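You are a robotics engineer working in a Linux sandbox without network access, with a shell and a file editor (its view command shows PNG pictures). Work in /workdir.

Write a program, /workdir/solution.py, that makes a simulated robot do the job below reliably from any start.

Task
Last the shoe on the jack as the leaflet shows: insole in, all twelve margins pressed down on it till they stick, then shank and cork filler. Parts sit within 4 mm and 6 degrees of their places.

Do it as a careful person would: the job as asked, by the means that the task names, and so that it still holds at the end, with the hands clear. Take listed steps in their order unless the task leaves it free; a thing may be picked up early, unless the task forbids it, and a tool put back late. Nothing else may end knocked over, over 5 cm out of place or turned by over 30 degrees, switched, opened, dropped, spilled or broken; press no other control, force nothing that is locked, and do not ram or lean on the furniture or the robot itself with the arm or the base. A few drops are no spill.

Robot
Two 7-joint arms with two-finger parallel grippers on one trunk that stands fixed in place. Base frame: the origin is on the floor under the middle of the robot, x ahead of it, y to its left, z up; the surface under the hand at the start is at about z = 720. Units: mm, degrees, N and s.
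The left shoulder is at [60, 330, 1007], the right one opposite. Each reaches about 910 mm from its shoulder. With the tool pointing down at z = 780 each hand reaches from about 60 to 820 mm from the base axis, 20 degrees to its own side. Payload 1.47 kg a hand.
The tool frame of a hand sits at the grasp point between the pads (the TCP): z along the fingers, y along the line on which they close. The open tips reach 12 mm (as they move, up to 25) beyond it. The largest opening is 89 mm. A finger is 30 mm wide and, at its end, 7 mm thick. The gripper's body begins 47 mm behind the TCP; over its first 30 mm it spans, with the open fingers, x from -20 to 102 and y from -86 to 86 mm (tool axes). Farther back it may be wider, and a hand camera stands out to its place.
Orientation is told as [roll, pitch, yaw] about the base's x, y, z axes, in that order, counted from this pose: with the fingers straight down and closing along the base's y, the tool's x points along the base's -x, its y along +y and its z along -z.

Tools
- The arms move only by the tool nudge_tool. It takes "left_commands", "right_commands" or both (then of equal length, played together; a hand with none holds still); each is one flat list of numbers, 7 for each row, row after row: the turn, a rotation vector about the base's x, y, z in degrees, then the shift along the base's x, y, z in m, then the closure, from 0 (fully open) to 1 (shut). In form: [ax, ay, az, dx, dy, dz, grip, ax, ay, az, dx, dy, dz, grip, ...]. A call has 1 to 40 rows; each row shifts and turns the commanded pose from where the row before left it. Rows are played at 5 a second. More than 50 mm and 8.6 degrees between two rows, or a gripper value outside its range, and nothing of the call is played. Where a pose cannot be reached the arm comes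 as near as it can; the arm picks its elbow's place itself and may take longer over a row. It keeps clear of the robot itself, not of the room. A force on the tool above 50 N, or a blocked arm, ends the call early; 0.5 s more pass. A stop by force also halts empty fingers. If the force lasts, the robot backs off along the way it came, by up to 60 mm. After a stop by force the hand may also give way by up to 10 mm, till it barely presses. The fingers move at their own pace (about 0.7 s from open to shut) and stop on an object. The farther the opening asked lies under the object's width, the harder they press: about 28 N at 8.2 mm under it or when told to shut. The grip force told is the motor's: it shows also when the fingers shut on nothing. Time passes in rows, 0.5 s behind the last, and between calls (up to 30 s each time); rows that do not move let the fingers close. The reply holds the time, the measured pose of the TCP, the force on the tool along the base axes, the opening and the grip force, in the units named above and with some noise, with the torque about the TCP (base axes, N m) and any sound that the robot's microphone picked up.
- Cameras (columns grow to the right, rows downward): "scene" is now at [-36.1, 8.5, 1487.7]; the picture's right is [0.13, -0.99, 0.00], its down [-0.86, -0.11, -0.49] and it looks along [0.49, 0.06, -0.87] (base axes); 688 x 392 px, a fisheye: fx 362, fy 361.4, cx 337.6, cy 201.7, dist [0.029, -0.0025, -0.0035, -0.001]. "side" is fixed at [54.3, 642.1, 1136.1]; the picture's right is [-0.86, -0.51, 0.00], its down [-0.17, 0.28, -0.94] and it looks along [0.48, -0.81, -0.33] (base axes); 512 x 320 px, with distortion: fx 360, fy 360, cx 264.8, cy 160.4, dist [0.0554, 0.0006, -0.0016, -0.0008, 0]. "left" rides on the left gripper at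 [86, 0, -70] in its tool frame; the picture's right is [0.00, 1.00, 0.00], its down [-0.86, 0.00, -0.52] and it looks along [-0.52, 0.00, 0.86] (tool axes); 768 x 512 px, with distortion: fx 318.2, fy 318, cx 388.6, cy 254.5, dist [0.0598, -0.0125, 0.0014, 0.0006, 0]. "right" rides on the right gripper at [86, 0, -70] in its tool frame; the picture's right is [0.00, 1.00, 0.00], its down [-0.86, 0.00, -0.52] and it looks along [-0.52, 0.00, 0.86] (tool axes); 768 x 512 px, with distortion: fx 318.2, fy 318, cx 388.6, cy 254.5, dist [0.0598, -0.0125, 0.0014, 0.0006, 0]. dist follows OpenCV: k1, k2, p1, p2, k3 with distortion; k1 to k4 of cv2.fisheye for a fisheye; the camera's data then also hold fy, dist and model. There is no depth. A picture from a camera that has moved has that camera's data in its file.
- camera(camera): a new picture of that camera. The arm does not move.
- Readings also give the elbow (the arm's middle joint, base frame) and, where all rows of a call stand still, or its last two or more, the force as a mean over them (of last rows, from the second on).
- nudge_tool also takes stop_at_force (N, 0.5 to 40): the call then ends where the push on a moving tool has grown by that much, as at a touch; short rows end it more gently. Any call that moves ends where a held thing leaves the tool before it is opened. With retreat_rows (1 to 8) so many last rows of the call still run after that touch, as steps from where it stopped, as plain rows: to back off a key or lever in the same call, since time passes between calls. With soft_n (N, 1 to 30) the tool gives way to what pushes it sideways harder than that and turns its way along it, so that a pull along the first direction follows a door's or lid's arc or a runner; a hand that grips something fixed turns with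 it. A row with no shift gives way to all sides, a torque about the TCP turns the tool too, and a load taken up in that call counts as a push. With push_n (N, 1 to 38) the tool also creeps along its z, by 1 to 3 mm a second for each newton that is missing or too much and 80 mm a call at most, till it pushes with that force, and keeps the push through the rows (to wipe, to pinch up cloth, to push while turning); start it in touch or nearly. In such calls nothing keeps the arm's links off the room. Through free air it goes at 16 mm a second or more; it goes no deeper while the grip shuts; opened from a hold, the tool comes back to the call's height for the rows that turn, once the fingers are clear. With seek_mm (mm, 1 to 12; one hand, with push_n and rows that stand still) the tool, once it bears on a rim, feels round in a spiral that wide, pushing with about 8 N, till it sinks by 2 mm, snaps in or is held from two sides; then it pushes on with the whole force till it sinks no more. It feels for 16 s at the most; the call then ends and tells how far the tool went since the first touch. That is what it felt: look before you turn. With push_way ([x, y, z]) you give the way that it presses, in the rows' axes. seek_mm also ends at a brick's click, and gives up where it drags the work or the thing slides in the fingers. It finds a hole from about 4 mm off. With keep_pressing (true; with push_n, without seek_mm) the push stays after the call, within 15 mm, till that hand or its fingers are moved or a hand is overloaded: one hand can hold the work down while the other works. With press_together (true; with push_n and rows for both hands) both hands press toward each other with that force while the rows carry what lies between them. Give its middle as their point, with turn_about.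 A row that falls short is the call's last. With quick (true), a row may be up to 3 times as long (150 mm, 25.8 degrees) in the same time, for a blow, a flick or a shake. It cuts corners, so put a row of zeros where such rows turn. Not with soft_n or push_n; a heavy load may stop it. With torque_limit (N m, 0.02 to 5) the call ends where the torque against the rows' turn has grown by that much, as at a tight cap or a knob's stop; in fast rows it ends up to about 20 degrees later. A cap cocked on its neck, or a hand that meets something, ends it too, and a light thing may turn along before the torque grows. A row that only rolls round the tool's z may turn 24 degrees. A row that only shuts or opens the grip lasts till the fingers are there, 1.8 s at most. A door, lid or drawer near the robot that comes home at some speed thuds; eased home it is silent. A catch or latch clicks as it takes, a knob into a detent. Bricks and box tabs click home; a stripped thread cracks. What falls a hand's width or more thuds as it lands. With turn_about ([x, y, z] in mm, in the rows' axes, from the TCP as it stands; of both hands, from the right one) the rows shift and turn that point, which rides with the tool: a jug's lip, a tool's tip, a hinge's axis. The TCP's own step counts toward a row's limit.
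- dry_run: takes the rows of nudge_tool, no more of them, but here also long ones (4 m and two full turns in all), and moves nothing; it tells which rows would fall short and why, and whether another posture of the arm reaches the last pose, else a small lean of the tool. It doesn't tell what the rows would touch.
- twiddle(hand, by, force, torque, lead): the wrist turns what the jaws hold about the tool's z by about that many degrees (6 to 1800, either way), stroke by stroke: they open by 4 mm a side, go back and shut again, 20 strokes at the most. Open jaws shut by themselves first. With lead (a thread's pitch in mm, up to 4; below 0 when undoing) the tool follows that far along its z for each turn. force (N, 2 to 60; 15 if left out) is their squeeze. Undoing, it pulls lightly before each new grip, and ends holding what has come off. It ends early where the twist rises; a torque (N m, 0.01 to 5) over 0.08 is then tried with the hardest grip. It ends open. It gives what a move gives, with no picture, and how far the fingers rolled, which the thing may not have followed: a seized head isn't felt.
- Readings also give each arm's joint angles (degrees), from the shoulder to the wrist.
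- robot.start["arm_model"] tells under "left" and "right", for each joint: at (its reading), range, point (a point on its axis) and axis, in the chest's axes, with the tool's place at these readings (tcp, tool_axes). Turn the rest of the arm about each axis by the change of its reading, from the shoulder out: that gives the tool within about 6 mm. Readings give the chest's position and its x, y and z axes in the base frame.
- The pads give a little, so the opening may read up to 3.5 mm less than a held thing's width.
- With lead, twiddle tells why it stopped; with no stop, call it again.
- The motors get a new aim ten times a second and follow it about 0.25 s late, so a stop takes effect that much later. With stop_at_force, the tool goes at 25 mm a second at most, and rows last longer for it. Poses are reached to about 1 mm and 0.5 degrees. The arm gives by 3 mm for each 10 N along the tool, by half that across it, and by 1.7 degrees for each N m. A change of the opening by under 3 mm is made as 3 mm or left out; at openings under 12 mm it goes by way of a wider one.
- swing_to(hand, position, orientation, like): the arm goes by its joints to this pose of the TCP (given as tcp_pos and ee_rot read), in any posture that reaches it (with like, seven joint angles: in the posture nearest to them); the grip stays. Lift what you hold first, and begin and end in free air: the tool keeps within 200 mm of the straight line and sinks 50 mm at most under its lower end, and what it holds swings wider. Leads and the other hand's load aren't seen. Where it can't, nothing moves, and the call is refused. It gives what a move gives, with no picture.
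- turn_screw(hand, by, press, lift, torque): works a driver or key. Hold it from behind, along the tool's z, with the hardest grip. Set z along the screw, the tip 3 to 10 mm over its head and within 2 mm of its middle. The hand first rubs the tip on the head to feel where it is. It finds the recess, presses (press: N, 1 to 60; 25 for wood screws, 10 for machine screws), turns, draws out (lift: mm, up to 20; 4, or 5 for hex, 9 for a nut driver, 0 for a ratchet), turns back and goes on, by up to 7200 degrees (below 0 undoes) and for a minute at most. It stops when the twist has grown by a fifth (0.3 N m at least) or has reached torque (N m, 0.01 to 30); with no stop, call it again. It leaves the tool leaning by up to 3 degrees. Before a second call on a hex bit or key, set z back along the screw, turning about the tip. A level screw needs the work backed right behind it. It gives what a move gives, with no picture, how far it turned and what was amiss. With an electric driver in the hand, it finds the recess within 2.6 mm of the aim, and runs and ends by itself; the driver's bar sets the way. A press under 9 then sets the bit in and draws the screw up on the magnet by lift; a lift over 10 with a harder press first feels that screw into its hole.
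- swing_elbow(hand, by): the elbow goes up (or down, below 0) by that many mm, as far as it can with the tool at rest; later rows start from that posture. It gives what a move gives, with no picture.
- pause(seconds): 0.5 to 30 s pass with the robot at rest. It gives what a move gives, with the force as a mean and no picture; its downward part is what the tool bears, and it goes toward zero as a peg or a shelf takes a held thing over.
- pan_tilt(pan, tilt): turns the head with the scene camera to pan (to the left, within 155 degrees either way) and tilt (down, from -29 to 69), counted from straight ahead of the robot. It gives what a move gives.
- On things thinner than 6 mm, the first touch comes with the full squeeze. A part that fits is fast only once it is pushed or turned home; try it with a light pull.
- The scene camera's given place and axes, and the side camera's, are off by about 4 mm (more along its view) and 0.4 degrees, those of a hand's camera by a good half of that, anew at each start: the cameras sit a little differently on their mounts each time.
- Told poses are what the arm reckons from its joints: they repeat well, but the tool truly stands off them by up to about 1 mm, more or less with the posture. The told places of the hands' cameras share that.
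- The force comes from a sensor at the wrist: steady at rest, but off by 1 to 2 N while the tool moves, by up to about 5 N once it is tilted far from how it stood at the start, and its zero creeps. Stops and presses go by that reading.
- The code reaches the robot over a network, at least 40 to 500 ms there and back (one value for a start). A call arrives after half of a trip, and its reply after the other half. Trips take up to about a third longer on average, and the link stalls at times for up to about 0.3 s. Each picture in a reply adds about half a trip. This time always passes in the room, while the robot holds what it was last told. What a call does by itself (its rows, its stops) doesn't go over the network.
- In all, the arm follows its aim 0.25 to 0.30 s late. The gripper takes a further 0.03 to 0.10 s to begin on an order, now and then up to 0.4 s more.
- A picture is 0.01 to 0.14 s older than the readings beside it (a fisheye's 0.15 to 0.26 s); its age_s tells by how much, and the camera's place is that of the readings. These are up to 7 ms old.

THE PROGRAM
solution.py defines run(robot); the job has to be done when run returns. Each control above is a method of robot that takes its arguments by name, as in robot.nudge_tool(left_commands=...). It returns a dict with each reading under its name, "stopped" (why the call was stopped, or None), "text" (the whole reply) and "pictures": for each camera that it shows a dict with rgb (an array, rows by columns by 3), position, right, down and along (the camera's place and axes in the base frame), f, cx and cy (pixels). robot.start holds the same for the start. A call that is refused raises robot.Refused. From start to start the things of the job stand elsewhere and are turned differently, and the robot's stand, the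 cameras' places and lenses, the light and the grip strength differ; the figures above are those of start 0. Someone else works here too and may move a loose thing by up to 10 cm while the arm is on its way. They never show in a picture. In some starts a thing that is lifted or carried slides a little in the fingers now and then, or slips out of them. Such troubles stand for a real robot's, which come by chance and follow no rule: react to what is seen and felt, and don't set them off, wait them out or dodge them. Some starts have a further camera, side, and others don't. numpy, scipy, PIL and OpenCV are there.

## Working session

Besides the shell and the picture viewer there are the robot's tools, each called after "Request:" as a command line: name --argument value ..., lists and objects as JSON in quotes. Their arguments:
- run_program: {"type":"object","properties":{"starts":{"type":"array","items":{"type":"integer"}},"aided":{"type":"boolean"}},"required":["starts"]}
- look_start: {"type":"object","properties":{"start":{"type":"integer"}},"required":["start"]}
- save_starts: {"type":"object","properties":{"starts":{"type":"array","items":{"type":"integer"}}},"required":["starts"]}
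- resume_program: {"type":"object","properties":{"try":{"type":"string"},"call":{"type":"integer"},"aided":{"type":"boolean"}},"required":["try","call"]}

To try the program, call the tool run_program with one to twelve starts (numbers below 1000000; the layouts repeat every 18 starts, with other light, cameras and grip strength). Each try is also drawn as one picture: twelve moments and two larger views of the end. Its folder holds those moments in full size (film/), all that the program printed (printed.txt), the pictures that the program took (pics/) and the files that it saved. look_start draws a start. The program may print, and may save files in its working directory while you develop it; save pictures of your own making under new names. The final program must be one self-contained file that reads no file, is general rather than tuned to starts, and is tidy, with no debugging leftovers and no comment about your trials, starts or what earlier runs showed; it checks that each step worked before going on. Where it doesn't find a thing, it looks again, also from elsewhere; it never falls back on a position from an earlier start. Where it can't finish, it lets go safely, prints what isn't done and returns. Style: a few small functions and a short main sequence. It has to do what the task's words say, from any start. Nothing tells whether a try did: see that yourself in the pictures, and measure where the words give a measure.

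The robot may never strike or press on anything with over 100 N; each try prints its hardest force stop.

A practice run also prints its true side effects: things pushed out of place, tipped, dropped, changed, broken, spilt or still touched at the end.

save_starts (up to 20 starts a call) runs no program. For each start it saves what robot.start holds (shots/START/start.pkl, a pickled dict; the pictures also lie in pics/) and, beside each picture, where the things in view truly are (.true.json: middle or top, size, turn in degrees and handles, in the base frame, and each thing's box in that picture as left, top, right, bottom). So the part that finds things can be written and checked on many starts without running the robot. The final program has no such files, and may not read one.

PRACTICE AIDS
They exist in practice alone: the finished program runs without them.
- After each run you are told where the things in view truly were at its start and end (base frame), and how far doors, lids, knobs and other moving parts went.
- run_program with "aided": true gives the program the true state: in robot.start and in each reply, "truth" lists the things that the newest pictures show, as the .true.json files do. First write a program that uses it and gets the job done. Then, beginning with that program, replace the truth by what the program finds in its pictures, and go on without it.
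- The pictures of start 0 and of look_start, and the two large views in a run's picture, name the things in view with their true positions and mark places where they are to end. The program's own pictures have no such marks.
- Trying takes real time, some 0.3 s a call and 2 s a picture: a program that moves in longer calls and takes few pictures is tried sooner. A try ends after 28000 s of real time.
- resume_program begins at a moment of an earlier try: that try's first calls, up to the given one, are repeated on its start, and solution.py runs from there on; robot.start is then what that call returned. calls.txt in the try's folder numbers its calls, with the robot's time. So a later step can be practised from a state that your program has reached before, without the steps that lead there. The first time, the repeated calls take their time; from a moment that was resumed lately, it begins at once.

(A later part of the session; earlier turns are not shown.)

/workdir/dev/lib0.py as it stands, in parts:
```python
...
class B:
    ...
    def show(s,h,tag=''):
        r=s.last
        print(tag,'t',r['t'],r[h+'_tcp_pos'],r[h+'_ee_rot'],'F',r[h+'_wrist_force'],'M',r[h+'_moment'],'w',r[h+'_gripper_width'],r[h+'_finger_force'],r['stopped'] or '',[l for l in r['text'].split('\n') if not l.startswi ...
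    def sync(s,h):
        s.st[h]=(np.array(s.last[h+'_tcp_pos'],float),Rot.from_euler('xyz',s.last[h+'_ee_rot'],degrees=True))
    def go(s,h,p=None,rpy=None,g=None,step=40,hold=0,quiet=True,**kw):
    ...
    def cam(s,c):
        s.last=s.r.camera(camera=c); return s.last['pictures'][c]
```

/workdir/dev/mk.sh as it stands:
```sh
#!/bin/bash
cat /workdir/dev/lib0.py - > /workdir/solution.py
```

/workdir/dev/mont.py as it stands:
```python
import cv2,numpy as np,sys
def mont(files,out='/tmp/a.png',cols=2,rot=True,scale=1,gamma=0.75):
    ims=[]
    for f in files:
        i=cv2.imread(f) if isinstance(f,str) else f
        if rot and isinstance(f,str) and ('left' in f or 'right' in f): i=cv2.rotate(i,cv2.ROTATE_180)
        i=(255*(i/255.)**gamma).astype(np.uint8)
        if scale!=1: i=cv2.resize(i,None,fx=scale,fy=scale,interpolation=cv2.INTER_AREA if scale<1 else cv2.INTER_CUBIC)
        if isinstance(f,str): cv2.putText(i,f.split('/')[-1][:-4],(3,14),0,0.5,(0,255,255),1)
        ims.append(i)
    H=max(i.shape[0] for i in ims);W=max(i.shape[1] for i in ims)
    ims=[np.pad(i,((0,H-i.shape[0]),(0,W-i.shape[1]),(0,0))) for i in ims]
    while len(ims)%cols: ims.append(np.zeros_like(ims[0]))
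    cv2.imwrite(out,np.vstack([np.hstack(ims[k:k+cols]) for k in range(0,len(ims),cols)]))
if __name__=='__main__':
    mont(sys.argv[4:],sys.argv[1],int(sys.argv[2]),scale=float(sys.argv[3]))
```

View /tmp/a.png

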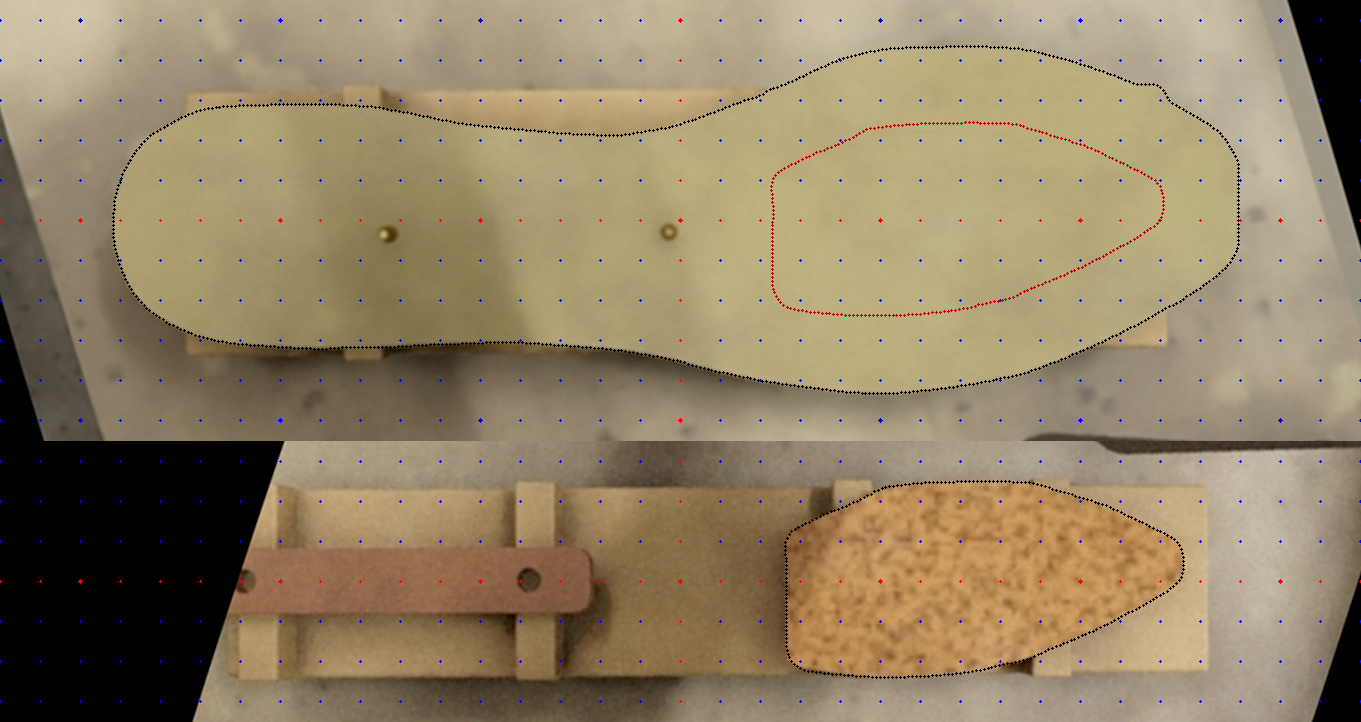

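```bash
cd /workdir && python3 - <<'E'
s=open('dev/lib0.py').read()
s=s.replace("        s.last=s.r.camera(camera=c); return s.last['pictures'][c]","""        r=s.r.camera(camera=c); s.T={t['name'].replace('jack shoe ','').replace(' margin',''):t for t in r.get('truth',[])}; return r['pictures'][c]
    def tr(s,*names):
        print('    ',[(n,t.get('now') if 'now' in t else (t['centre'],t['yaw'],t['tilt'])) for n,t in s.T.items() if any(k in n for k in names)])""")
s=s.replace("r['stopped'] or '',[l for l in r['text'].split('\\n') if not l.startswith(('t:','left','right','chest','head'))] or '')","(r['stopped'] or '')[:75],[l[:100] for l in r['text'].split('\\n') if not l.startswith(('t:','left','right','chest','head','stop'))] or '')")
s+='''
def ext(w): return float(np.interp(w,[0,4.4,17.3,35.1,52.8,70.9,88.7],[24.7,25,25.3,24.4,22.3,18.4,12]))
def G(w): return 1-w/88.7
def loc(c,yaw,u,v,z):
    a=np.radians(yaw);return np.array([c[0]+u*np.cos(a)-v*np.sin(a),c[1]+u*np.sin(a)+v*np.cos(a),z])
'''
open('dev/lib0.py','w').write(s)
E
dev/mk.sh <<'E'
def run(robot):
    b=B(robot)
    h='left'
    c=(416,131);y=-17-3
    b.go('right',[430,-200,930],[50,0,0])
    b.go(h,loc(c,-17,-26,-4.7,830),[0,0,y],g=G(66))
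    b.go(h,loc(c,-17,-26,-4.7,748+ext(53)),step=15,hold=1); b.cam(h)
    b.go(h,g=G(48),hold=4,quiet=False); b.cam(h); b.tr('insole b')
    b.go(h,loc(c,-17,-26,-4.7,910),step=20,quiet=False); b.cam(h); b.tr('insole b')
    c=(462.5,-25)
    b.go(h,loc(c,0,-26,-4.7,895),[0,0,-3],step=20,quiet=False); b.cam(h); b.tr('insole b'); b.cam('right'); b.cam('side')
    for z in range(878,850,-3):
        r=b.go(h,loc(c,0,-26,-4.7,z),step=1,stop_at_force=4,hold=2,quiet=False); b.cam(h); b.tr('insole b','waist')
        if r['stopped']: break
    b.cam('right'); b.cam('side')
    b.go(h,g=G(57),hold=3,quiet=False); b.cam(h); b.tr('insole b','waist')
    b.go(h,b.st[h][0]+[0,0,40],step=5,quiet=False); b.cam(h); b.tr('insole b','waist')
    b.go(h,[500,-25,950],[0,31,0],g=0); b.cam(h); b.tr('')
E
```

```text
(no output)
```

Request:
run_program --starts '[0]' --aided true

```text
start 0: the program ran to its end; ended at 36 s after 28 calls; force stops 0; side effects: none; picture: runs/005_start0/film.png
truly, at the start (base frame, mm): riveted insole board middle [416.0, 131.0, 754.0], turned -17.0 degrees; wooden shank middle [392.0, -185.0, 752.0], turned 19.0 degrees; cork filler middle [531.0, -137.0, 752.0], turned 19.0 degrees; jack shoe inner waist margin middle [443.0, 8.0, 848.0], turned to 102.0 degrees (shut 0.0, open 102.0); jack shoe inner ball margin middle [512.0, 22.0, 849.0], turned to 102.0 degrees (shut 0.0, open 102.0); jack shoe inner quarter margin middle [379.0, 9.0, 847.0], turned to 102.0 degrees (shut 0.0, open 102.0); jack shoe inner heel corner margin middle [334.0, 6.0, 847.0], turned to 102.0 degrees (shut 0.0, open 102.0); jack shoe inner toe margin middle [575.0, 14.0, 847.0], turned to 102.0 degrees (shut 0.0, open 102.0); jack shoe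 heel back margin middle [316.0, -25.0, 847.0], turned to 102.0 degrees (shut 0.0, open 102.0); jack shoe outer waist margin middle [443.0, -65.0, 847.0], turned to 102.0 degrees (shut 0.0, open 102.0); jack shoe outer quarter margin middle [378.0, -61.0, 846.0], turned to 102.0 degrees (shut 0.0, open 102.0); jack shoe outer heel corner margin middle [334.0, -55.0, 847.0], turned to 102.0 degrees (shut 0.0, open 102.0); insole rest middle [416.0, 131.0, 735.0], turned -17.0 degrees; jack shoe outer ball margin middle [514.0, -74.0, 848.0], turned to 102.0 degrees (shut 0.0, open 102.0); jack shoe toe tip margin middle [608.0, -22.0, 846.0], turned to 102.0 degrees (shut 0.0, open 102.0); jack shoe outer toe margin middle [575.0, -58.0, 847.0], turned to 102.0 degrees (shut 0.0, open 102.0)
truly, at the end (base frame, mm): riveted insole board middle [462.0, -24.0, 838.0], turned 0.0 degrees; wooden shank middle [392.0, -185.0, 752.0], turned 19.0 degrees; cork filler middle [531.0, -137.0, 752.0], turned 19.0 degrees; jack shoe inner ball margin middle [512.0, 22.0, 849.0], turned to 102.0 degrees (shut 0.0, open 102.0); jack shoe outer ball margin middle [514.0, -74.0, 848.0], turned to 102.0 degrees (shut 0.0, open 102.0); jack shoe inner waist margin middle [443.0, 9.0, 847.0], turned to 110.9 degrees (shut 0.0, open 102.0); jack shoe outer waist margin middle [442.0, -66.0, 846.0], turned to 110.8 degrees (shut 0.0, open 102.0); jack shoe outer toe margin middle [575.0, -58.0, 847.0], turned to 102.0 degrees (shut 0.0, open 102.0); jack shoe inner toe margin middle [575.0, 14.0, 847.0], turned to 102.2 degrees (shut 0.0, open 102.0); jack shoe toe tip margin middle [608.0, -22.0, 846.0], turned to 102.0 degrees (shut 0.0, open 102.0); jack shoe inner quarter margin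 middle [379.0, 9.0, 847.0], turned to 102.0 degrees (shut 0.0, open 102.0); jack shoe outer quarter margin middle [378.0, -61.0, 846.0], turned to 102.0 degrees (shut 0.0, open 102.0); jack shoe outer heel corner margin middle [334.0, -55.0, 847.0], turned to 102.0 degrees (shut 0.0, open 102.0); jack shoe inner heel corner margin middle [334.0, 6.0, 847.0], turned to 102.0 degrees (shut 0.0, open 102.0); filler rest middle [468.0, -159.0, 735.0], turned 19.0 degrees; jack shoe heel back margin middle [316.0, -25.0, 847.0], turned to 102.0 degrees (shut 0.0, open 102.0)
truly, parts that move: jack shoe inner waist margin turns from 0 (shut) to 102 (open) degrees: 102 at the start, 102 to 111 on the way, 110.9 at the end; jack shoe inner ball margin turns from 0 (shut) to 102 (open) degrees: 102 at the start, 102 to 102 on the way, 102 at the end; jack shoe inner quarter margin turns from 0 (shut) to 102 (open) degrees: 102 at the start, 102 to 102 on the way, 102 at the end; jack shoe inner heel corner margin turns from 0 (shut) to 102 (open) degrees: 102 at the start, 102 to 102 on the way, 102 at the end; jack shoe inner toe margin turns from 0 (shut) to 102 (open) degrees: 102 at the start, 102 to 102.2 on the way, 102.2 at the end; jack shoe heel back margin turns from 0 (shut) to 102 (open) degrees: 102 at the start, 102 to 102 on the way, 102 at the end; jack shoe outer waist margin turns from 0 (shut) to 102 (open) degrees: 102 at the start, 102 to 112.8 on the way, 110.8 at the end; jack shoe outer quarter margin turns from 0 (shut) to 102 (open) degrees: 102 at the start, 102 to 102 on the way, 102 at the end
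 t 8.4 [390.2, 134.1, 769.8] [-0.1, 0.1, -19.9] F [0.3, -0.3, 0.2] M [0.02, -0.01, -0.02] w 56.0 22.0  
     [('riveted insole board', ([416.0, 130.0, 754.0], -17.0, 0))]
 t 11.8 [389.5, 133.8, 908.7] [-0.2, 0.2, -19.9] F [0.1, 0.0, -0.3] M [0.02, 0.03, 0.0] w 56.0 21.8  
     [('riveted insole board', ([416.0, 130.0, 893.0], -17.0, 0))]
 t 15.6 [436.7, -29.3, 894.8] [-0.1, 0.2, -3.1] F [-0.1, -0.1, -0.2] M [0.02, -0.01, -0.01] w 56.0 21.8  
     [('riveted insole board', ([463.0, -25.0, 879.0], 0.0, 0))]
 t 21.3 [436.6, -29.4, 878.1] [-0.1, 0.2, -3.1] F [0.1, 0.0, -0.2] M [0.0, 0.02, 0.0] w 56.0 21.9  
     [('riveted insole board', ([463.0, -26.0, 862.0], 0.0, 0)), ('outer waist', 102.0), ('inner waist', 102.0)]
 t 23.5 [436.6, -30.3, 876.2] [-0.2, 0.2, -3.1] F [-0.5, -0.5, 2.1] M [-0.1, 0.0, 0.0] w 56.0 21.7  
     [('riveted insole board', ([463.0, -26.0, 860.0], 0.0, 0)), ('outer waist', 104.4), ('inner waist', 102.0)]
 t 25.8 [436.6, -30.8, 875.3] [-0.6, 0.1, -3.1] F [-0.3, -1.7, 4.6] M [-0.17, 0.07, 0.0] w 56.0 22.2  
     [('riveted insole board', ([463.0, -27.0, 859.0], 0.0, 0)), ('outer waist', 107.8), ('inner waist', 102.0)]
 t 27.5 [436.1, -29.3, 872.2] [0.0, 0.2, -3.1] F [-0.1, 0.3, 0.4] M [0.03, -0.01, 0.0] w 56.0 21.8 stopped in row 3 (left hand): the force on the tool changed by as much as w 
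     [('riveted insole board', ([462.0, -26.0, 856.0], 0.0, 0)), ('outer waist', 110.8), ('inner waist', 104.2)]
 t 30.3 [436.2, -29.7, 872.4] [0.0, 0.2, -3.1] F [0.0, 0.0, 0.2] M [0.0, -0.01, 0.0] w 56.8 0.2  
     [('riveted insole board', ([462.0, -24.0, 838.0], 0.0, 0)), ('outer waist', 112.8), ('inner waist', 110.9)]
 t 33.3 [436.9, -29.6, 912.4] [-0.1, 0.1, -3.1] F [0.2, -0.1, 0.1] M [0.01, 0.02, 0.0] w 56.8 0.2  
     [('riveted insole board', ([462.0, -24.0, 838.0], 0.0, 0)), ('outer waist', 110.8), ('inner waist', 110.9)]
     [('riveted insole board', ([462.0, -24.0, 838.0], 0.0, 0)), ('wooden shank', ([392.0, -185.0, 752.0], 19.0, 0)), ('cork filler', ([531.0, -137.0, 752.0], 19.0, 0)), ('inner ball', 102.0), ('outer ball', 102.0), ('inner waist', 110.9), ('outer waist', 110.8), ('outer toe', 102.0), ('inner toe', 102.2), ('toe tip', 102.0), ('inner quarter', 102.0), ('outer quarter', 102.0), ('outer heel corner', 102.0), ('inner heel corner', 102.0), ('filler rest', ([468.0, -159.0, 735.0], 19.0, 0)), ('heel back', 102.0)]
```

```bash
cd /workdir && ls runs/005_start0/pics | grep png | tr '\n' ' '; L=($(ls runs/005_start0/pics/*left.png)); R=($(ls runs/005_start0/pics/*right.png)); python3 dev/mont.py /tmp/a.png 2 1 ${L[4]} ${L[8]} ${R[2]} ${L[11]}
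```

```text
000_left.png 000_right.png 000_scene.png 000_side.png 005_left.png 007_left.png 010_left.png 012_left.png 013_right.png 014_side.png 017_left.png 019_left.png 021_left.png 024_left.png 025_right.png 026_side.png 028_left.png 031_left.png 033_left.png 
```

View /tmp/a.png

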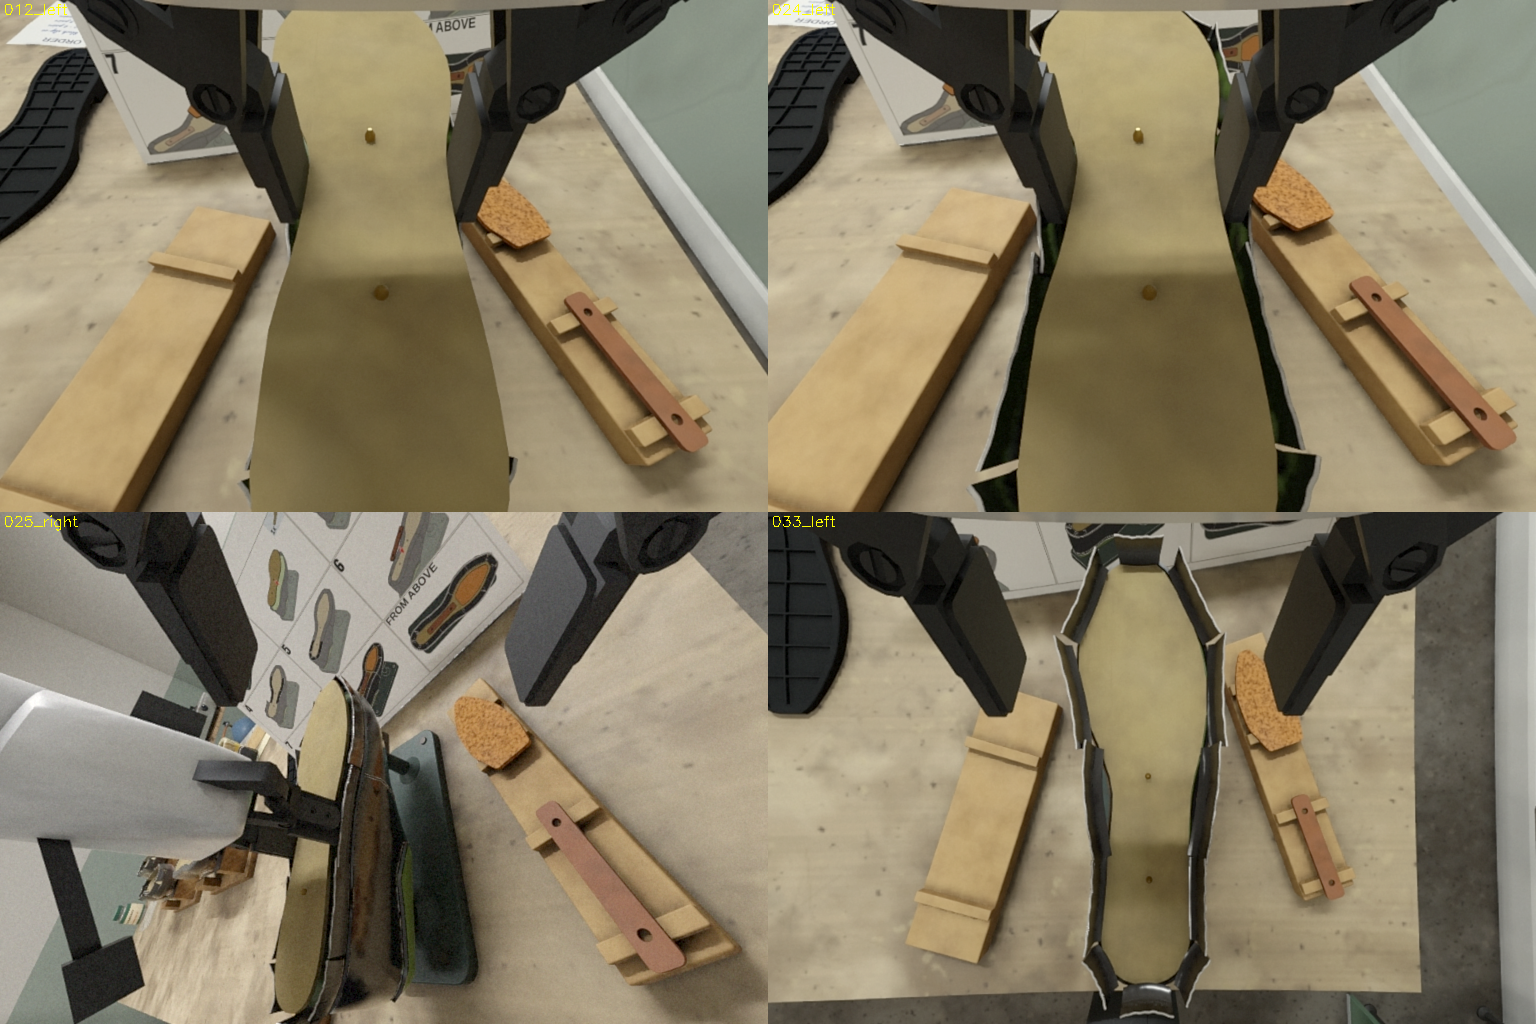

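```bash
cd /workdir && cat >> dev/lib0.py <<'E'
MARG={'toe tip':(605,-22,90),'inner toe':(574,11,157.6),'outer toe':(574,-55,26),'inner ball':(513,19,190.4),'outer ball':(514,-70,0.6),
'inner waist':(443,4,184),'outer waist':(443,-61,-7.5),'inner quarter':(379,6,175.4),'outer quarter':(379,-58,-0.6),'inner heel corner':(336,3,207.3),'outer heel corner':(336,-52,-28.1),'heel back':(320,-25,-90)}
def mp(name,n,h,t=0):
    x,y,a=MARG[name]; return loc((x,y),a,t,n,837+h+25)
E
dev/mk.sh <<'E'
def run(robot):
    b=B(robot)
    h='left'
    def see(n): b.cam(h); b.tr(n)
    n='inner toe'
    b.go(h,mp(n,-20,50),[0,0,-22],g=0.95)
    b.go(h,mp(n,-20,12),step=10,stop_at_force=5)
    for a,z in [(-12,12),(-8,12),(-4,11),(0,10),(4,8),(8,6),(10,4)]:
        b.go(h,mp(n,a,z),step=2,hold=2,stop_at_force=15,quiet=False); see(n)
    b.go(h,mp(n,10,30),step=10); see(n)
    b.r.pause(seconds=3); see(n)
    for f in [2,5,10,20]:
        b.go(h,mp(n,-4,11),step=10); b.go(h,mp(n,10,5),step=3)
        b.last=b.r.nudge_tool(left_commands=[0,0,0,0,0,0,0.95]*8,push_n=f); b.sync(h); b.show(h,'push %d'%f); see(n)
        b.go(h,mp(n,10,30),step=10); see(n)
        b.r.pause(seconds=3); see(n)
        if b.T[n]['now']<5: break
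        b.go(h,mp(n,-20,30),step=10); b.go(h,mp(n,-20,12),step=10)
E
```

```text
(no output)
```

Request:
resume_program --try "005_start0" --call 27 --aided true

```text
start 0: the program ran to its end; ended at 75 s after 28 calls; force stops 0; side effects: none; picture: runs/006_start0/film.png
truly, at the start (base frame, mm): riveted insole board middle [416.0, 131.0, 754.0], turned -17.0 degrees; wooden shank middle [392.0, -185.0, 752.0], turned 19.0 degrees; cork filler middle [531.0, -137.0, 752.0], turned 19.0 degrees; jack shoe inner waist margin middle [443.0, 8.0, 848.0], turned to 102.0 degrees (shut 0.0, open 102.0); jack shoe inner ball margin middle [512.0, 22.0, 849.0], turned to 102.0 degrees (shut 0.0, open 102.0); jack shoe inner quarter margin middle [379.0, 9.0, 847.0], turned to 102.0 degrees (shut 0.0, open 102.0); jack shoe inner heel corner margin middle [334.0, 6.0, 847.0], turned to 102.0 degrees (shut 0.0, open 102.0); jack shoe inner toe margin middle [575.0, 14.0, 847.0], turned to 102.0 degrees (shut 0.0, open 102.0); jack shoe heel back margin middle [316.0, -25.0, 847.0], turned to 102.0 degrees (shut 0.0, open 102.0); jack shoe outer waist margin middle [443.0, -65.0, 847.0], turned to 102.0 degrees (shut 0.0, open 102.0); jack shoe outer quarter margin middle [378.0, -61.0, 846.0], turned to 102.0 degrees (shut 0.0, open 102.0); jack shoe outer heel corner margin middle [334.0, -55.0, 847.0], turned to 102.0 degrees (shut 0.0, open 102.0); insole rest middle [416.0, 131.0, 735.0], turned -17.0 degrees; jack shoe outer ball margin middle [514.0, -74.0, 848.0], turned to 102.0 degrees (shut 0.0, open 102.0); jack shoe toe tip margin middle [608.0, -22.0, 846.0], turned to 102.0 degrees (shut 0.0, open 102.0); jack shoe outer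 toe margin middle [575.0, -58.0, 847.0], turned to 102.0 degrees (shut 0.0, open 102.0)
truly, at the end (base frame, mm): riveted insole board middle [462.0, -24.0, 838.0], turned 0.0 degrees; wooden shank middle [392.0, -185.0, 752.0], turned 19.0 degrees; cork filler middle [531.0, -137.0, 752.0], turned 19.0 degrees; jack shoe inner toe margin middle [570.0, 2.0, 839.0], turned to 0.5 degrees (shut 0.0, open 102.0); jack shoe toe tip margin middle [608.0, -22.0, 846.0], turned to 102.0 degrees (shut 0.0, open 102.0); jack shoe inner ball margin middle [512.0, 22.0, 849.0], turned to 102.0 degrees (shut 0.0, open 102.0); jack shoe outer toe margin middle [575.0, -58.0, 847.0], turned to 102.0 degrees (shut 0.0, open 102.0); jack shoe outer ball margin middle [514.0, -74.0, 848.0], turned to 102.0 degrees (shut 0.0, open 102.0); jack shoe inner waist margin middle [443.0, 9.0, 847.0], turned to 110.9 degrees (shut 0.0, open 102.0); jack shoe outer waist margin middle [442.0, -66.0, 846.0], turned to 110.8 degrees (shut 0.0, open 102.0); jack shoe outer quarter margin middle [378.0, -61.0, 846.0], turned to 102.0 degrees (shut 0.0, open 102.0); lasting leaflet middle [752.0, 10.0, 853.0], turned -81.0 degrees; jack shoe outer heel corner margin middle [334.0, -55.0, 847.0], turned to 102.0 degrees (shut 0.0, open 102.0); jack shoe inner quarter margin middle [379.0, 9.0, 847.0], turned to 102.0 degrees (shut 0.0, open 102.0); filler rest middle [468.0, -159.0, 735.0], turned 19.0 degrees; jack shoe heel back margin middle [316.0, -25.0, 847.0], turned to 102.0 degrees (shut 0.0, open 102.0)
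truly, parts that move: jack shoe inner waist margin turns from 0 (shut) to 102 (open) degrees: 102 at the start, 102 to 111 on the way, 110.9 at the end; jack shoe inner ball margin turns from 0 (shut) to 102 (open) degrees: 102 at the start, 102 to 102 on the way, 102 at the end; jack shoe inner quarter margin turns from 0 (shut) to 102 (open) degrees: 102 at the start, 102 to 102 on the way, 102 at the end; jack shoe inner heel corner margin turns from 0 (shut) to 102 (open) degrees: 102 at the start, 102 to 102 on the way, 102 at the end; jack shoe inner toe margin turns from 0 (shut) to 102 (open) degrees: 102 at the start, -0 to 102.2 on the way, 0.5 at the end; jack shoe heel back margin turns from 0 (shut) to 102 (open) degrees: 102 at the start, 102 to 102 on the way, 102 at the end; jack shoe outer waist margin turns from 0 (shut) to 102 (open) degrees: 102 at the start, 102 to 112.8 on the way, 110.8 at the end; jack shoe outer quarter margin turns from 0 (shut) to 102 (open) degrees: 102 at the start, 102 to 102 on the way, 102 at the end
 t 42.3 [578.0, 21.1, 874.2] [0.3, 0.2, -21.6] F [0.2, 0.1, 0.1] M [0.02, 0.02, 0.0] w 4.4 0.1  
     [('inner toe', 81.2)]
 t 44.4 [576.4, 17.2, 874.1] [0.3, 0.2, -21.6] F [0.5, 0.2, 0.1] M [0.02, 0.02, 0.0] w 4.4 0.1  
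     [('inner toe', 63.8)]
 t 46.6 [575.2, 14.2, 873.4] [0.3, 0.2, -21.6] F [0.2, 0.4, 0.3] M [0.04, 0.03, 0.0] w 4.4 0.0  
     [('inner toe', 50.1)]
 t 49.6 [573.9, 11.4, 871.9] [0.3, 0.2, -21.6] F [0.1, -0.2, 0.8] M [0.03, 0.02, 0.0] w 4.4 0.0  
     [('inner toe', 36.0)]
 t 51.9 [572.2, 7.3, 869.7] [0.3, 0.2, -21.6] F [0.1, 0.0, 0.2] M [0.02, 0.01, 0.0] w 4.4 0.1  
     [('inner toe', 0.5)]
 t 54.1 [570.7, 4.1, 867.3] [0.3, 0.2, -21.6] F [0.2, 0.2, -0.1] M [-0.03, 0.02, 0.0] w 4.4 0.0  
     [('inner toe', 0.5)]
 t 56.1 [570.0, 1.8, 865.5] [0.3, 0.2, -21.6] F [0.2, -0.1, 0.1] M [0.02, 0.02, -0.01] w 4.4 0.0  
     [('inner toe', 0.5)]
     [('inner toe', 0.5)]
     [('inner toe', 0.5)]
push 2 t 69.0 [569.5, 1.3, 865.0] [0.1, 0.2, -22.0] F [-0.3, -0.6, 2.1] M [0.02, 0.05, -0.01] w 0.0 22.0  
     [('inner toe', -0.0)]
 t 70.5 [570.0, 2.1, 883.0] [0.1, 0.1, -22.0] F [0.2, -0.4, 0.0] M [0.07, 0.04, 0.0] w 4.0 0.2 stopped in row 3 (left hand): the held thing left the tool; the commanded p 
     [('inner toe', 0.5)]
     [('inner toe', 0.5)]
```

```bash
cd /workdir && dev/mk.sh <<'E'
def run(robot):
    b=B(robot)
    h='left'
    def see(n): b.cam(h); b.tr(n)
    n='outer toe'
    b.go(h,mp(n,-24,50),[0,0,20],g=1)
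    b.go(h,mp(n,-24,12),step=10,stop_at_force=5)
    for a,z in [(-8,12),(-3,11),(0,10),(1,9.5),(2,9),(3,8.5),(4,8)]:
        b.go(h,mp(n,a,z),step=2,hold=2,stop_at_force=15,quiet=False); see(n)
        b.go(h,mp(n,a-8,z+6),step=4,hold=2); see(n)
        if b.T[n]['now']<5: break
    b.go(h,mp(n,9,6),step=3)
    for f in [3,8,15]:
        b.last=b.r.nudge_tool(left_commands=[0,0,0,0,0,0,1]*10,push_n=f); b.sync(h); b.show(h,'push %d'%f); see(n)
        b.go(h,mp(n,9,6),step=3,hold=1,quiet=False); see(n)
    print(b.last['text'])
    b.go(h,mp(n,9,40))
    n='inner waist'
    b.go(h,mp(n,12,40),[0,0,0]); b.go(h,mp(n,12,14))
    for a in [2,-2,-6,-10,-14]:
        b.go(h,mp(n,a,14),step=1,hold=2,stop_at_force=8,quiet=False); see(n)
        if b.last['stopped']:break
    b.go(h,mp(n,12,14));see(n)
E
```

```text
(no output)
```

Request:
resume_program --try "005_start0" --call 27 --aided true

```text
start 0: the program ran to its end; ended at 105 s after 52 calls; force stops 0; side effects: none; picture: runs/007_start0/film.png
truly, at the start (base frame, mm): riveted insole board middle [416.0, 131.0, 754.0], turned -17.0 degrees; wooden shank middle [392.0, -185.0, 752.0], turned 19.0 degrees; cork filler middle [531.0, -137.0, 752.0], turned 19.0 degrees; jack shoe inner waist margin middle [443.0, 8.0, 848.0], turned to 102.0 degrees (shut 0.0, open 102.0); jack shoe inner ball margin middle [512.0, 22.0, 849.0], turned to 102.0 degrees (shut 0.0, open 102.0); jack shoe inner quarter margin middle [379.0, 9.0, 847.0], turned to 102.0 degrees (shut 0.0, open 102.0); jack shoe inner heel corner margin middle [334.0, 6.0, 847.0], turned to 102.0 degrees (shut 0.0, open 102.0); jack shoe inner toe margin middle [575.0, 14.0, 847.0], turned to 102.0 degrees (shut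 0.0, open 102.0); jack shoe heel back margin middle [316.0, -25.0, 847.0], turned to 102.0 degrees (shut 0.0, open 102.0); jack shoe outer waist margin middle [443.0, -65.0, 847.0], turned to 102.0 degrees (shut 0.0, open 102.0); jack shoe outer quarter margin middle [378.0, -61.0, 846.0], turned to 102.0 degrees (shut 0.0, open 102.0); jack shoe outer heel corner margin middle [334.0, -55.0, 847.0], turned to 102.0 degrees (shut 0.0, open 102.0); insole rest middle [416.0, 131.0, 735.0], turned -17.0 degrees; jack shoe outer ball margin middle [514.0, -74.0, 848.0], turned to 102.0 degrees (shut 0.0, open 102.0); jack shoe toe tip margin middle [608.0, -22.0, 846.0], turned to 102.0 degrees (shut 0.0, open 102.0); jack shoe outer toe margin middle [575.0, -58.0, 847.0], turned to 102.0 degrees (shut 0.0, open 102.0)
truly, at the end (base frame, mm): riveted insole board middle [462.0, -24.0, 838.0], turned 0.0 degrees; wooden shank middle [392.0, -185.0, 752.0], turned 19.0 degrees; cork filler middle [531.0, -137.0, 752.0], turned 19.0 degrees; jack shoe inner waist margin middle [443.0, 9.0, 847.0], turned to 110.9 degrees (shut 0.0, open 102.0); jack shoe outer waist margin middle [442.0, -66.0, 846.0], turned to 110.8 degrees (shut 0.0, open 102.0); jack shoe inner quarter margin middle [379.0, 9.0, 847.0], turned to 102.0 degrees (shut 0.0, open 102.0); jack shoe inner ball margin middle [512.0, 22.0, 849.0], turned to 102.0 degrees (shut 0.0, open 102.0); jack shoe outer quarter margin middle [378.0, -61.0, 846.0], turned to 102.0 degrees (shut 0.0, open 102.0); jack shoe outer ball margin middle [514.0, -74.0, 848.0], turned to 102.0 degrees (shut 0.0, open 102.0); jack shoe inner heel corner margin middle [334.0, 6.0, 847.0], turned to 102.0 degrees (shut 0.0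, open 102.0); jack shoe outer heel corner margin middle [334.0, -55.0, 847.0], turned to 102.0 degrees (shut 0.0, open 102.0); jack shoe heel back margin middle [316.0, -25.0, 847.0], turned to 102.0 degrees (shut 0.0, open 102.0); jack shoe inner toe margin middle [575.0, 14.0, 847.0], turned to 102.2 degrees (shut 0.0, open 102.0); jack shoe outer toe margin middle [570.0, -47.0, 839.0], turned to 0.5 degrees (shut 0.0, open 102.0); jack shoe toe tip margin middle [608.0, -22.0, 846.0], turned to 102.0 degrees (shut 0.0, open 102.0); insole rest middle [416.0, 131.0, 735.0], turned -17.0 degrees
truly, parts that move: jack shoe inner waist margin turns from 0 (shut) to 102 (open) degrees: 102 at the start, 102 to 125 on the way, 110.9 at the end; jack shoe inner ball margin turns from 0 (shut) to 102 (open) degrees: 102 at the start, 102 to 102 on the way, 102 at the end; jack shoe inner quarter margin turns from 0 (shut) to 102 (open) degrees: 102 at the start, 102 to 102 on the way, 102 at the end; jack shoe inner heel corner margin turns from 0 (shut) to 102 (open) degrees: 102 at the start, 102 to 102 on the way, 102 at the end; jack shoe inner toe margin turns from 0 (shut) to 102 (open) degrees: 102 at the start, 102 to 102.2 on the way, 102.2 at the end; jack shoe heel back margin turns from 0 (shut) to 102 (open) degrees: 102 at the start, 102 to 102 on the way, 102 at the end; jack shoe outer waist margin turns from 0 (shut) to 102 (open) degrees: 102 at the start, 102 to 110.8 on the way, 110.8 at the end; jack shoe outer quarter margin turns from 0 (shut) to 102 (open) degrees: 102 at the start, 102 to 102 on the way, 102 at the end
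 0.5] M [0.01, 0.0, 0.0] w 0.0 22.7  
     [('outer toe', 37.0)]
     [('outer toe', 75.7)]
 t 63.3 [572.9, -53.9, 870.6] [0.3, 0.1, 20.2] F [0.5, 0.0, 0.8] M [-0.01, 0.01, 0.01] w 0.0 22.4  
     [('outer toe', 32.7)]
     [('outer toe', 72.6)]
 t 68.3 [572.1, -52.9, 869.8] [0.3, 0.1, 20.2] F [0.5, -0.5, 0.4] M [0.02, 0.01, 0.01] w 0.0 22.4  
     [('outer toe', 26.7)]
     [('outer toe', 70.4)]
 t 74.1 [572.0, -52.7, 869.4] [0.3, 0.2, 20.2] F [0.2, 0.2, 1.1] M [0.02, 0.03, 0.0] w 0.0 22.9  
     [('outer toe', 23.8)]
     [('outer toe', 64.7)]
push 3 t 81.5 [570.1, -48.7, 865.2] [0.3, 0.1, 20.2] F [-1.1, 0.9, 3.3] M [0.05, 0.01, 0.03] w 0.0 22.0  
     [('outer toe', -0.0)]
 t 83.3 [569.9, -46.6, 866.3] [0.3, 0.1, 20.2] F [0.2, 0.1, -0.1] M [0.01, 0.02, 0.0] w 0.0 22.5  
     [('outer toe', 0.5)]
push 8 t 86.4 [570.3, -47.2, 865.2] [0.2, 0.0, 20.2] F [-3.5, 2.2, 7.6] M [0.12, 0.02, 0.05] w 0.0 21.5  
     [('outer toe', -0.0)]
 t 88.1 [570.4, -47.3, 865.2] [0.3, 0.0, 20.2] F [-1.8, 1.2, 4.8] M [0.07, -0.02, 0.04] w 0.0 22.0  
     [('outer toe', -0.0)]
push 15 t 91.3 [570.4, -47.2, 865.2] [-0.1, -0.1, 20.2] F [-4.6, 3.1, 15.4] M [0.1, 0.09, 0.04] w 0.0 21.8  
     [('outer toe', -0.0)]
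 t 92.9 [570.3, -47.1, 865.2] [-0.4, -0.1, 20.2] F [-2.5, 1.8, 11.4] M [0.07, 0.14, -0.02] w 0.0 22.2  
     [('outer toe', -0.0)]
t: 92.9
left_tcp_pos: [570.3, -47.1, 865.2]
left_ee_rot: [-0.4, -0.1, 20.2]
left_wrist_force: [-2.5, 1.8, 11.4]
left_moment: [0.07, 0.14, -0.02]
left_gripper_width: 0.0
left_finger_force: 22.2
left_joint angles: [55.9, 40.4, -27.2, 81.0, 19.6, 62.9, -134.4]
left_elbow: [205.9, 157.0, 1199.9]
right_tcp_pos: [430.1, -200.5, 930.3]
right_ee_rot: [49.9, 0.1, 0.1]
right_wrist_force: [0.0, 0.0, -0.2]
right_moment: [0.05, -0.02, 0.0]
right_gripper_width: 88.7
right_finger_force: 0.1
right_joint angles: [81.3, -63.9, -81.6, 145.6, -18.8, 44.9, -161.8]
right_elbow: [72.2, -594.9, 1143.0]
left joints allow a turn about the tool's z of: [50.0, -330.0]
chest position: [-0.3, 0.1, 1007.0]
chest axes: [[1.0, 0.0, 0.0003], [0.0, 1.0, -0.0001], [-0.0003, 0.0001, 1.0]]
head pan, tilt: [7.3, 60.7]
 t 100.5 [442.0, -0.6, 866.5] [-0.1, -0.1, -0.2] F [1.3, -4.9, 0.0] M [-0.09, -0.03, -0.01] w 0.0 22.4  
     [('inner waist', 125.0)]
 t 102.6 [441.5, 0.1, 867.6] [-0.4, -0.2, -0.4] F [0.2, -0.8, 0.1] M [-0.01, 0.0, 0.02] w 0.0 23.0 stopped in row 5 (left hand): the force on the tool changed by as much as w 
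     [('inner waist', 125.0)]
     [('inner waist', 111.3)]
```

Request:
save_starts --starts '[18,19,20,21,22,23,24,25,26,27,28,29,30,31,32,33,34,35,36,37]'

```text
shots/18: start.pkl, pics/000_scene.true.json, pics/000_right.true.json, pics/000_left.true.json, pics/000_side.true.json
shots/19: start.pkl, pics/000_scene.true.json, pics/000_right.true.json, pics/000_left.true.json, pics/000_side.true.json
shots/20: start.pkl, pics/000_scene.true.json, pics/000_right.true.json, pics/000_left.true.json, pics/000_side.true.json
shots/21: start.pkl, pics/000_scene.true.json, pics/000_right.true.json, pics/000_left.true.json, pics/000_side.true.json
shots/22: start.pkl, pics/000_scene.true.json, pics/000_right.true.json, pics/000_left.true.json, pics/000_side.true.json
shots/23: start.pkl, pics/000_scene.true.json, pics/000_right.true.json, pics/000_left.true.json, pics/000_side.true.json
shots/24: start.pkl, pics/000_scene.true.json, pics/000_right.true.json, pics/000_left.true.json, pics/000_side.true.json
shots/25: start.pkl, pics/000_scene.true.json, pics/000_right.true.json, pics/000_left.true.json, pics/000_side.true.json
shots/26: start.pkl, pics/000_scene.true.json, pics/000_right.true.json, pics/000_left.true.json, pics/000_side.true.json
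shots/27: start.pkl, pics/000_scene.true.json, pics/000_right.true.json, pics/000_left.true.json, pics/000_side.true.json
shots/28: start.pkl, pics/000_scene.true.json, pics/000_right.true.json, pics/000_left.true.json, pics/000_side.true.json
shots/29: start.pkl, pics/000_scene.true.json, pics/000_right.true.json, pics/000_left.true.json, pics/000_side.true.json
shots/30: start.pkl, pics/000_scene.true.json, pics/000_right.true.json, pics/000_left.true.json, pics/000_side.true.json
shots/31: start.pkl, pics/000_scene.true.json, pics/000_right.true.json, pics/000_left.true.json, pics/000_side.true.json
shots/32: start.pkl, pics/000_scene.true.json, pics/000_right.true.json, pics/000_left.true.json, pics/000_side.true.json
shots/33: start.pkl, pics/000_scene.true.json, pics/000_right.true.json, pics/000_left.true.json, pics/000_side.true.json
shots/34: start.pkl, pics/000_scene.true.json, pics/000_right.true.json, pics/000_left.true.json, pics/000_side.true.json
shots/35: start.pkl, pics/000_scene.true.json, pics/000_right.true.json, pics/000_left.true.json, pics/000_side.true.json
shots/36: start.pkl, pics/000_scene.true.json, pics/000_right.true.json, pics/000_left.true.json, pics/000_side.true.json
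shots/37: start.pkl, pics/000_scene.true.json, pics/000_right.true.json, pics/000_left.true.json, pics/000_side.true.json
```

```bash
cd /workdir && dev/mk.sh <<'E'
def run(robot):
    b=B(robot)
    def dry(h,p,rpy):
        p0,R0=b.st[h];R1=Rot.from_euler('xyz',rpy,degrees=True)
        rv=(R1*R0.inv()).as_rotvec(degrees=True);d=np.array(p)-p0
        r=robot.dry_run(**{h+'_commands':[float(x) for x in list(rv)+list(d/1000)+[0]]})
        print(h,p,rpy,list(r),r['text'][:420])
    b.go('right',[330,-350,1080],[0,0,0],quiet=False)
    dry('left',[708,120,770],[0,0,-33])
    dry('left',[608,-10,880],[0,0,-48])
    dry('left',[608,-10,1000],[0,20,-48])
    b.go('left',[708,120,900],[0,0,-33],quiet=False);print(b.last['left_joint angles'])
    b.go('left',[608,-10,900],[0,0,-48],quiet=False);print(b.last['left_joint angles'])
    b.go('left',[330,350,1080],[0,0,0],quiet=False)
    dry('right',[750,-145,875],[0,0,-45])
    dry('right',[750,-145,875],[0,-10,-45])
    dry('right',[750,-65,875],[0,0,-45])
    dry('right',[750,-65,875],[0,-15,-45])
    dry('right',[392,-185,775],[0,0,35])
    dry('right',[392,-185,775],[0,0,80])
    print(robot.start['arm_model']['right']['range'])
E
```

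```text
(no output)
```

Request:
run_program --starts '[7]'

```text
start 7: the program ran to its end; ended at 12 s after 13 calls; force stops 0; side effects: none; picture: runs/009_start7/film.png
truly, at the start (base frame, mm): riveted insole board middle [731.0, 107.0, 754.0], turned -30.0 degrees; wooden shank middle [475.0, -101.0, 752.0], turned -16.0 degrees; cork filler middle [616.0, -143.0, 752.0], turned -16.0 degrees; jack shoe heel back margin middle [524.0, 77.0, 847.0], turned to 102.0 degrees (shut 0.0, open 102.0); jack shoe outer heel corner margin middle [515.0, 43.0, 847.0], turned to 102.0 degrees (shut 0.0, open 102.0); jack shoe inner heel corner margin middle [558.0, 86.0, 847.0], turned to 102.0 degrees (shut 0.0, open 102.0); jack shoe outer ball margin middle [629.0, -98.0, 848.0], turned to 102.0 degrees (shut 0.0, open 102.0); jack shoe outer waist margin middle [585.0, -41.0, 847.0], turned to 102.0 degrees (shut 0.0, open 102.0); jack shoe outer quarter margin middle [543.0, 7.0, 846.0], turned to 102.0 degrees (shut 0.0, open 102.0); jack shoe inner quarter margin middle [593.0, 57.0, 847.0], turned to 102.0 degrees (shut 0.0, open 102.0); jack shoe outer toe margin middle [684.0, -130.0, 847.0], turned to 102.0 degrees (shut 0.0, open 102.0); filler rest middle [552.0, -124.0, 735.0], turned -16.0 degrees; jack shoe toe tip margin middle [732.0, -128.0, 846.0], turned to 102.0 degrees (shut 0.0, open 102.0); jack shoe inner waist margin middle [637.0, 10.0, 848.0], turned to 102.0 degrees (shut 0.0, open 102.0); jack shoe inner ball margin middle [696.0, -29.0, 849.0], turned to 102.0 degrees (shut 0.0, open 102.0); jack shoe inner toe margin middle [735.0, -79.0, 847.0], turned to 102.0 degrees (shut 0.0, open 102.0)
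truly, at the end (base frame, mm): riveted insole board middle [731.0, 107.0, 754.0], turned -30.0 degrees; wooden shank middle [475.0, -101.0, 752.0], turned -16.0 degrees; cork filler middle [616.0, -143.0, 752.0], turned -16.0 degrees; jack shoe heel back margin middle [524.0, 77.0, 847.0], turned to 102.0 degrees (shut 0.0, open 102.0); jack shoe inner heel corner margin middle [558.0, 86.0, 847.0], turned to 102.0 degrees (shut 0.0, open 102.0); jack shoe outer heel corner margin middle [515.0, 43.0, 847.0], turned to 102.0 degrees (shut 0.0, open 102.0)
truly, parts that move: jack shoe heel back margin turns from 0 (shut) to 102 (open) degrees: 102 at the start, 102 to 102 on the way, 102 at the end; jack shoe outer heel corner margin turns from 0 (shut) to 102 (open) degrees: 102 at the start, 102 to 102 on the way, 102 at the end; jack shoe inner heel corner margin turns from 0 (shut) to 102 (open) degrees: 102 at the start, 102 to 102 on the way, 102 at the end; jack shoe outer ball margin turns from 0 (shut) to 102 (open) degrees: 102 at the start, 102 to 102 on the way, 102 at the end; jack shoe outer waist margin turns from 0 (shut) to 102 (open) degrees: 102 at the start, 102 to 102 on the way, 102 at the end; jack shoe outer quarter margin turns from 0 (shut) to 102 (open) degrees: 102 at the start, 102 to 102 on the way, 102 at the end; jack shoe inner quarter margin turns from 0 (shut) to 102 (open) degrees: 102 at the start, 102 to 102 on the way, 102 at the end; jack shoe outer toe margin turns from 0 (shut) to 102 (open) degrees: 102 at the start, 102 to 102 on the way, 102 at the end
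 t 1.6 [329.6, -349.7, 1079.9] [0.1, -0.2, 0.0] F [0.1, 0.1, -0.7] M [-0.01, 0.01, 0.0] w 88.9 0.2  
left [708, 120, 770] [0, 0, -33] ['stopped', 'text', 'every row is in reach', 'pictures'] every row is in reach
left [608, -10, 880] [0, 0, -48] ['stopped', 'text', 'every row is in reach', 'pictures'] every row is in reach
left [608, -10, 1000] [0, 20, -48] ['stopped', 'text', 'left hand would fall short', 'pictures'] left hand would fall short: row 1 (row 1: joint 7 at its end (1 is at the shoulder); short by 59.0 mm and 10.0 degrees; no clear posture reaches the last pose from here; it does with the tool turned by [-2.0, -29.0, -7.0] degrees about the base axes)
 t 5.4 [708.0, 119.4, 899.6] [-0.1, 0.1, -33.2] F [0.1, 0.1, -0.7] M [-0.02, 0.01, 0.0] w 88.9 0.0  
[-8.9, 64.0, 65.0, 53.0, -54.5, 87.8, -175.6]
 t 7.3 [608.7, -10.3, 900.7] [0.3, 0.0, -47.8] F [0.1, -0.1, 0.3] M [0.02, 0.01, 0.0] w 88.9 0.1  
[-5.9, 59.5, 69.9, 70.5, -54.7, 83.8, -170.8]
 t 10.7 [330.6, 349.7, 1079.5] [-0.2, 0.0, 0.2] F [0.0, -0.2, 0.0] M [0.03, 0.0, 0.0] w 88.9 0.0  
right [750, -145, 875] [0, 0, -45] ['stopped', 'text', 'every row is in reach', 'pictures'] every row is in reach
right [750, -145, 875] [0, -10, -45] ['stopped', 'text', 'every row is in reach', 'pictures'] every row is in reach
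right [750, -65, 875] [0, 0, -45] ['stopped', 'text', 'right hand would fall short', 'pictures'] right hand would fall short: row 1 (row 1: joint 1 at its end (1 is at the shoulder); short by 49.0 mm and 4.0 degrees; no clear posture reaches the last pose from here; it does with the tool turned by [21.0, -21.0, 0.0] degrees about the base axes)
right [750, -65, 875] [0, -15, -45] ['stopped', 'text', 'every row is in reach', 'pictures'] every row is in reach
right [392, -185, 775] [0, 0, 35] ['stopped', 'text', 'every row is in reach', 'pictures'] every row is in reach
right [392, -185, 775] [0, 0, 80] ['stopped', 'text', 'right hand would fall short', 'pictures'] right hand would fall short: row 1 (row 1: joint 7 at its end (1 is at the shoulder); short by 33.0 mm and 8.0 degrees; another posture of the arm reaches the last pose)
[[-175.0, 175.0], [-116.0, 118.0], [-175.0, 175.0], [-3.0, 181.0], [-175.0, 175.0], [-95.0, 178.0], [-175.0, 175.0]]
```

```bash
cd /workdir && dev/mk.sh <<'E'
def run(robot):
    b=B(robot)
    b.go('left',[450,60,1000],[0,0,90],quiet=False)
    b.go('right',[400,-200,1060],[90,0,0])
    b.go('right',[420,-160,1060],Rot.from_euler('z',25,degrees=True)*Rot.from_euler('x',90,degrees=True),quiet=False)
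    for w in [88.7,64,30,8]:
        b.go('left',g=G(w),hold=3,quiet=False); b.cam('right')
    b.go('left',[450,60,1000],[0,0,0],g=G(64),quiet=False); b.cam('right')
    b.go('left',[400,300,1050],[0,0,0],g=0)
    b.go('right',[400,-200,1060],[0,0,0])
    b.go('right',[250,-25,1000],[0,0,0])
    b.go('right',[230,-25,860],[0,-30,0],quiet=False); b.cam('right')
    b.go('right',[230,-25,950],[0,0,0])
    b.go('right',[380,-250,950],[0,0,0])
    b.go('right',[430,-200,860],[60,0,0],quiet=False); b.cam('right')
    b.go('right',[380,-250,1000],[0,0,0])
    b.go('left',[430,200,860],[-60,0,0],quiet=False); b.cam('left')
E
```

```text
(no output)
```

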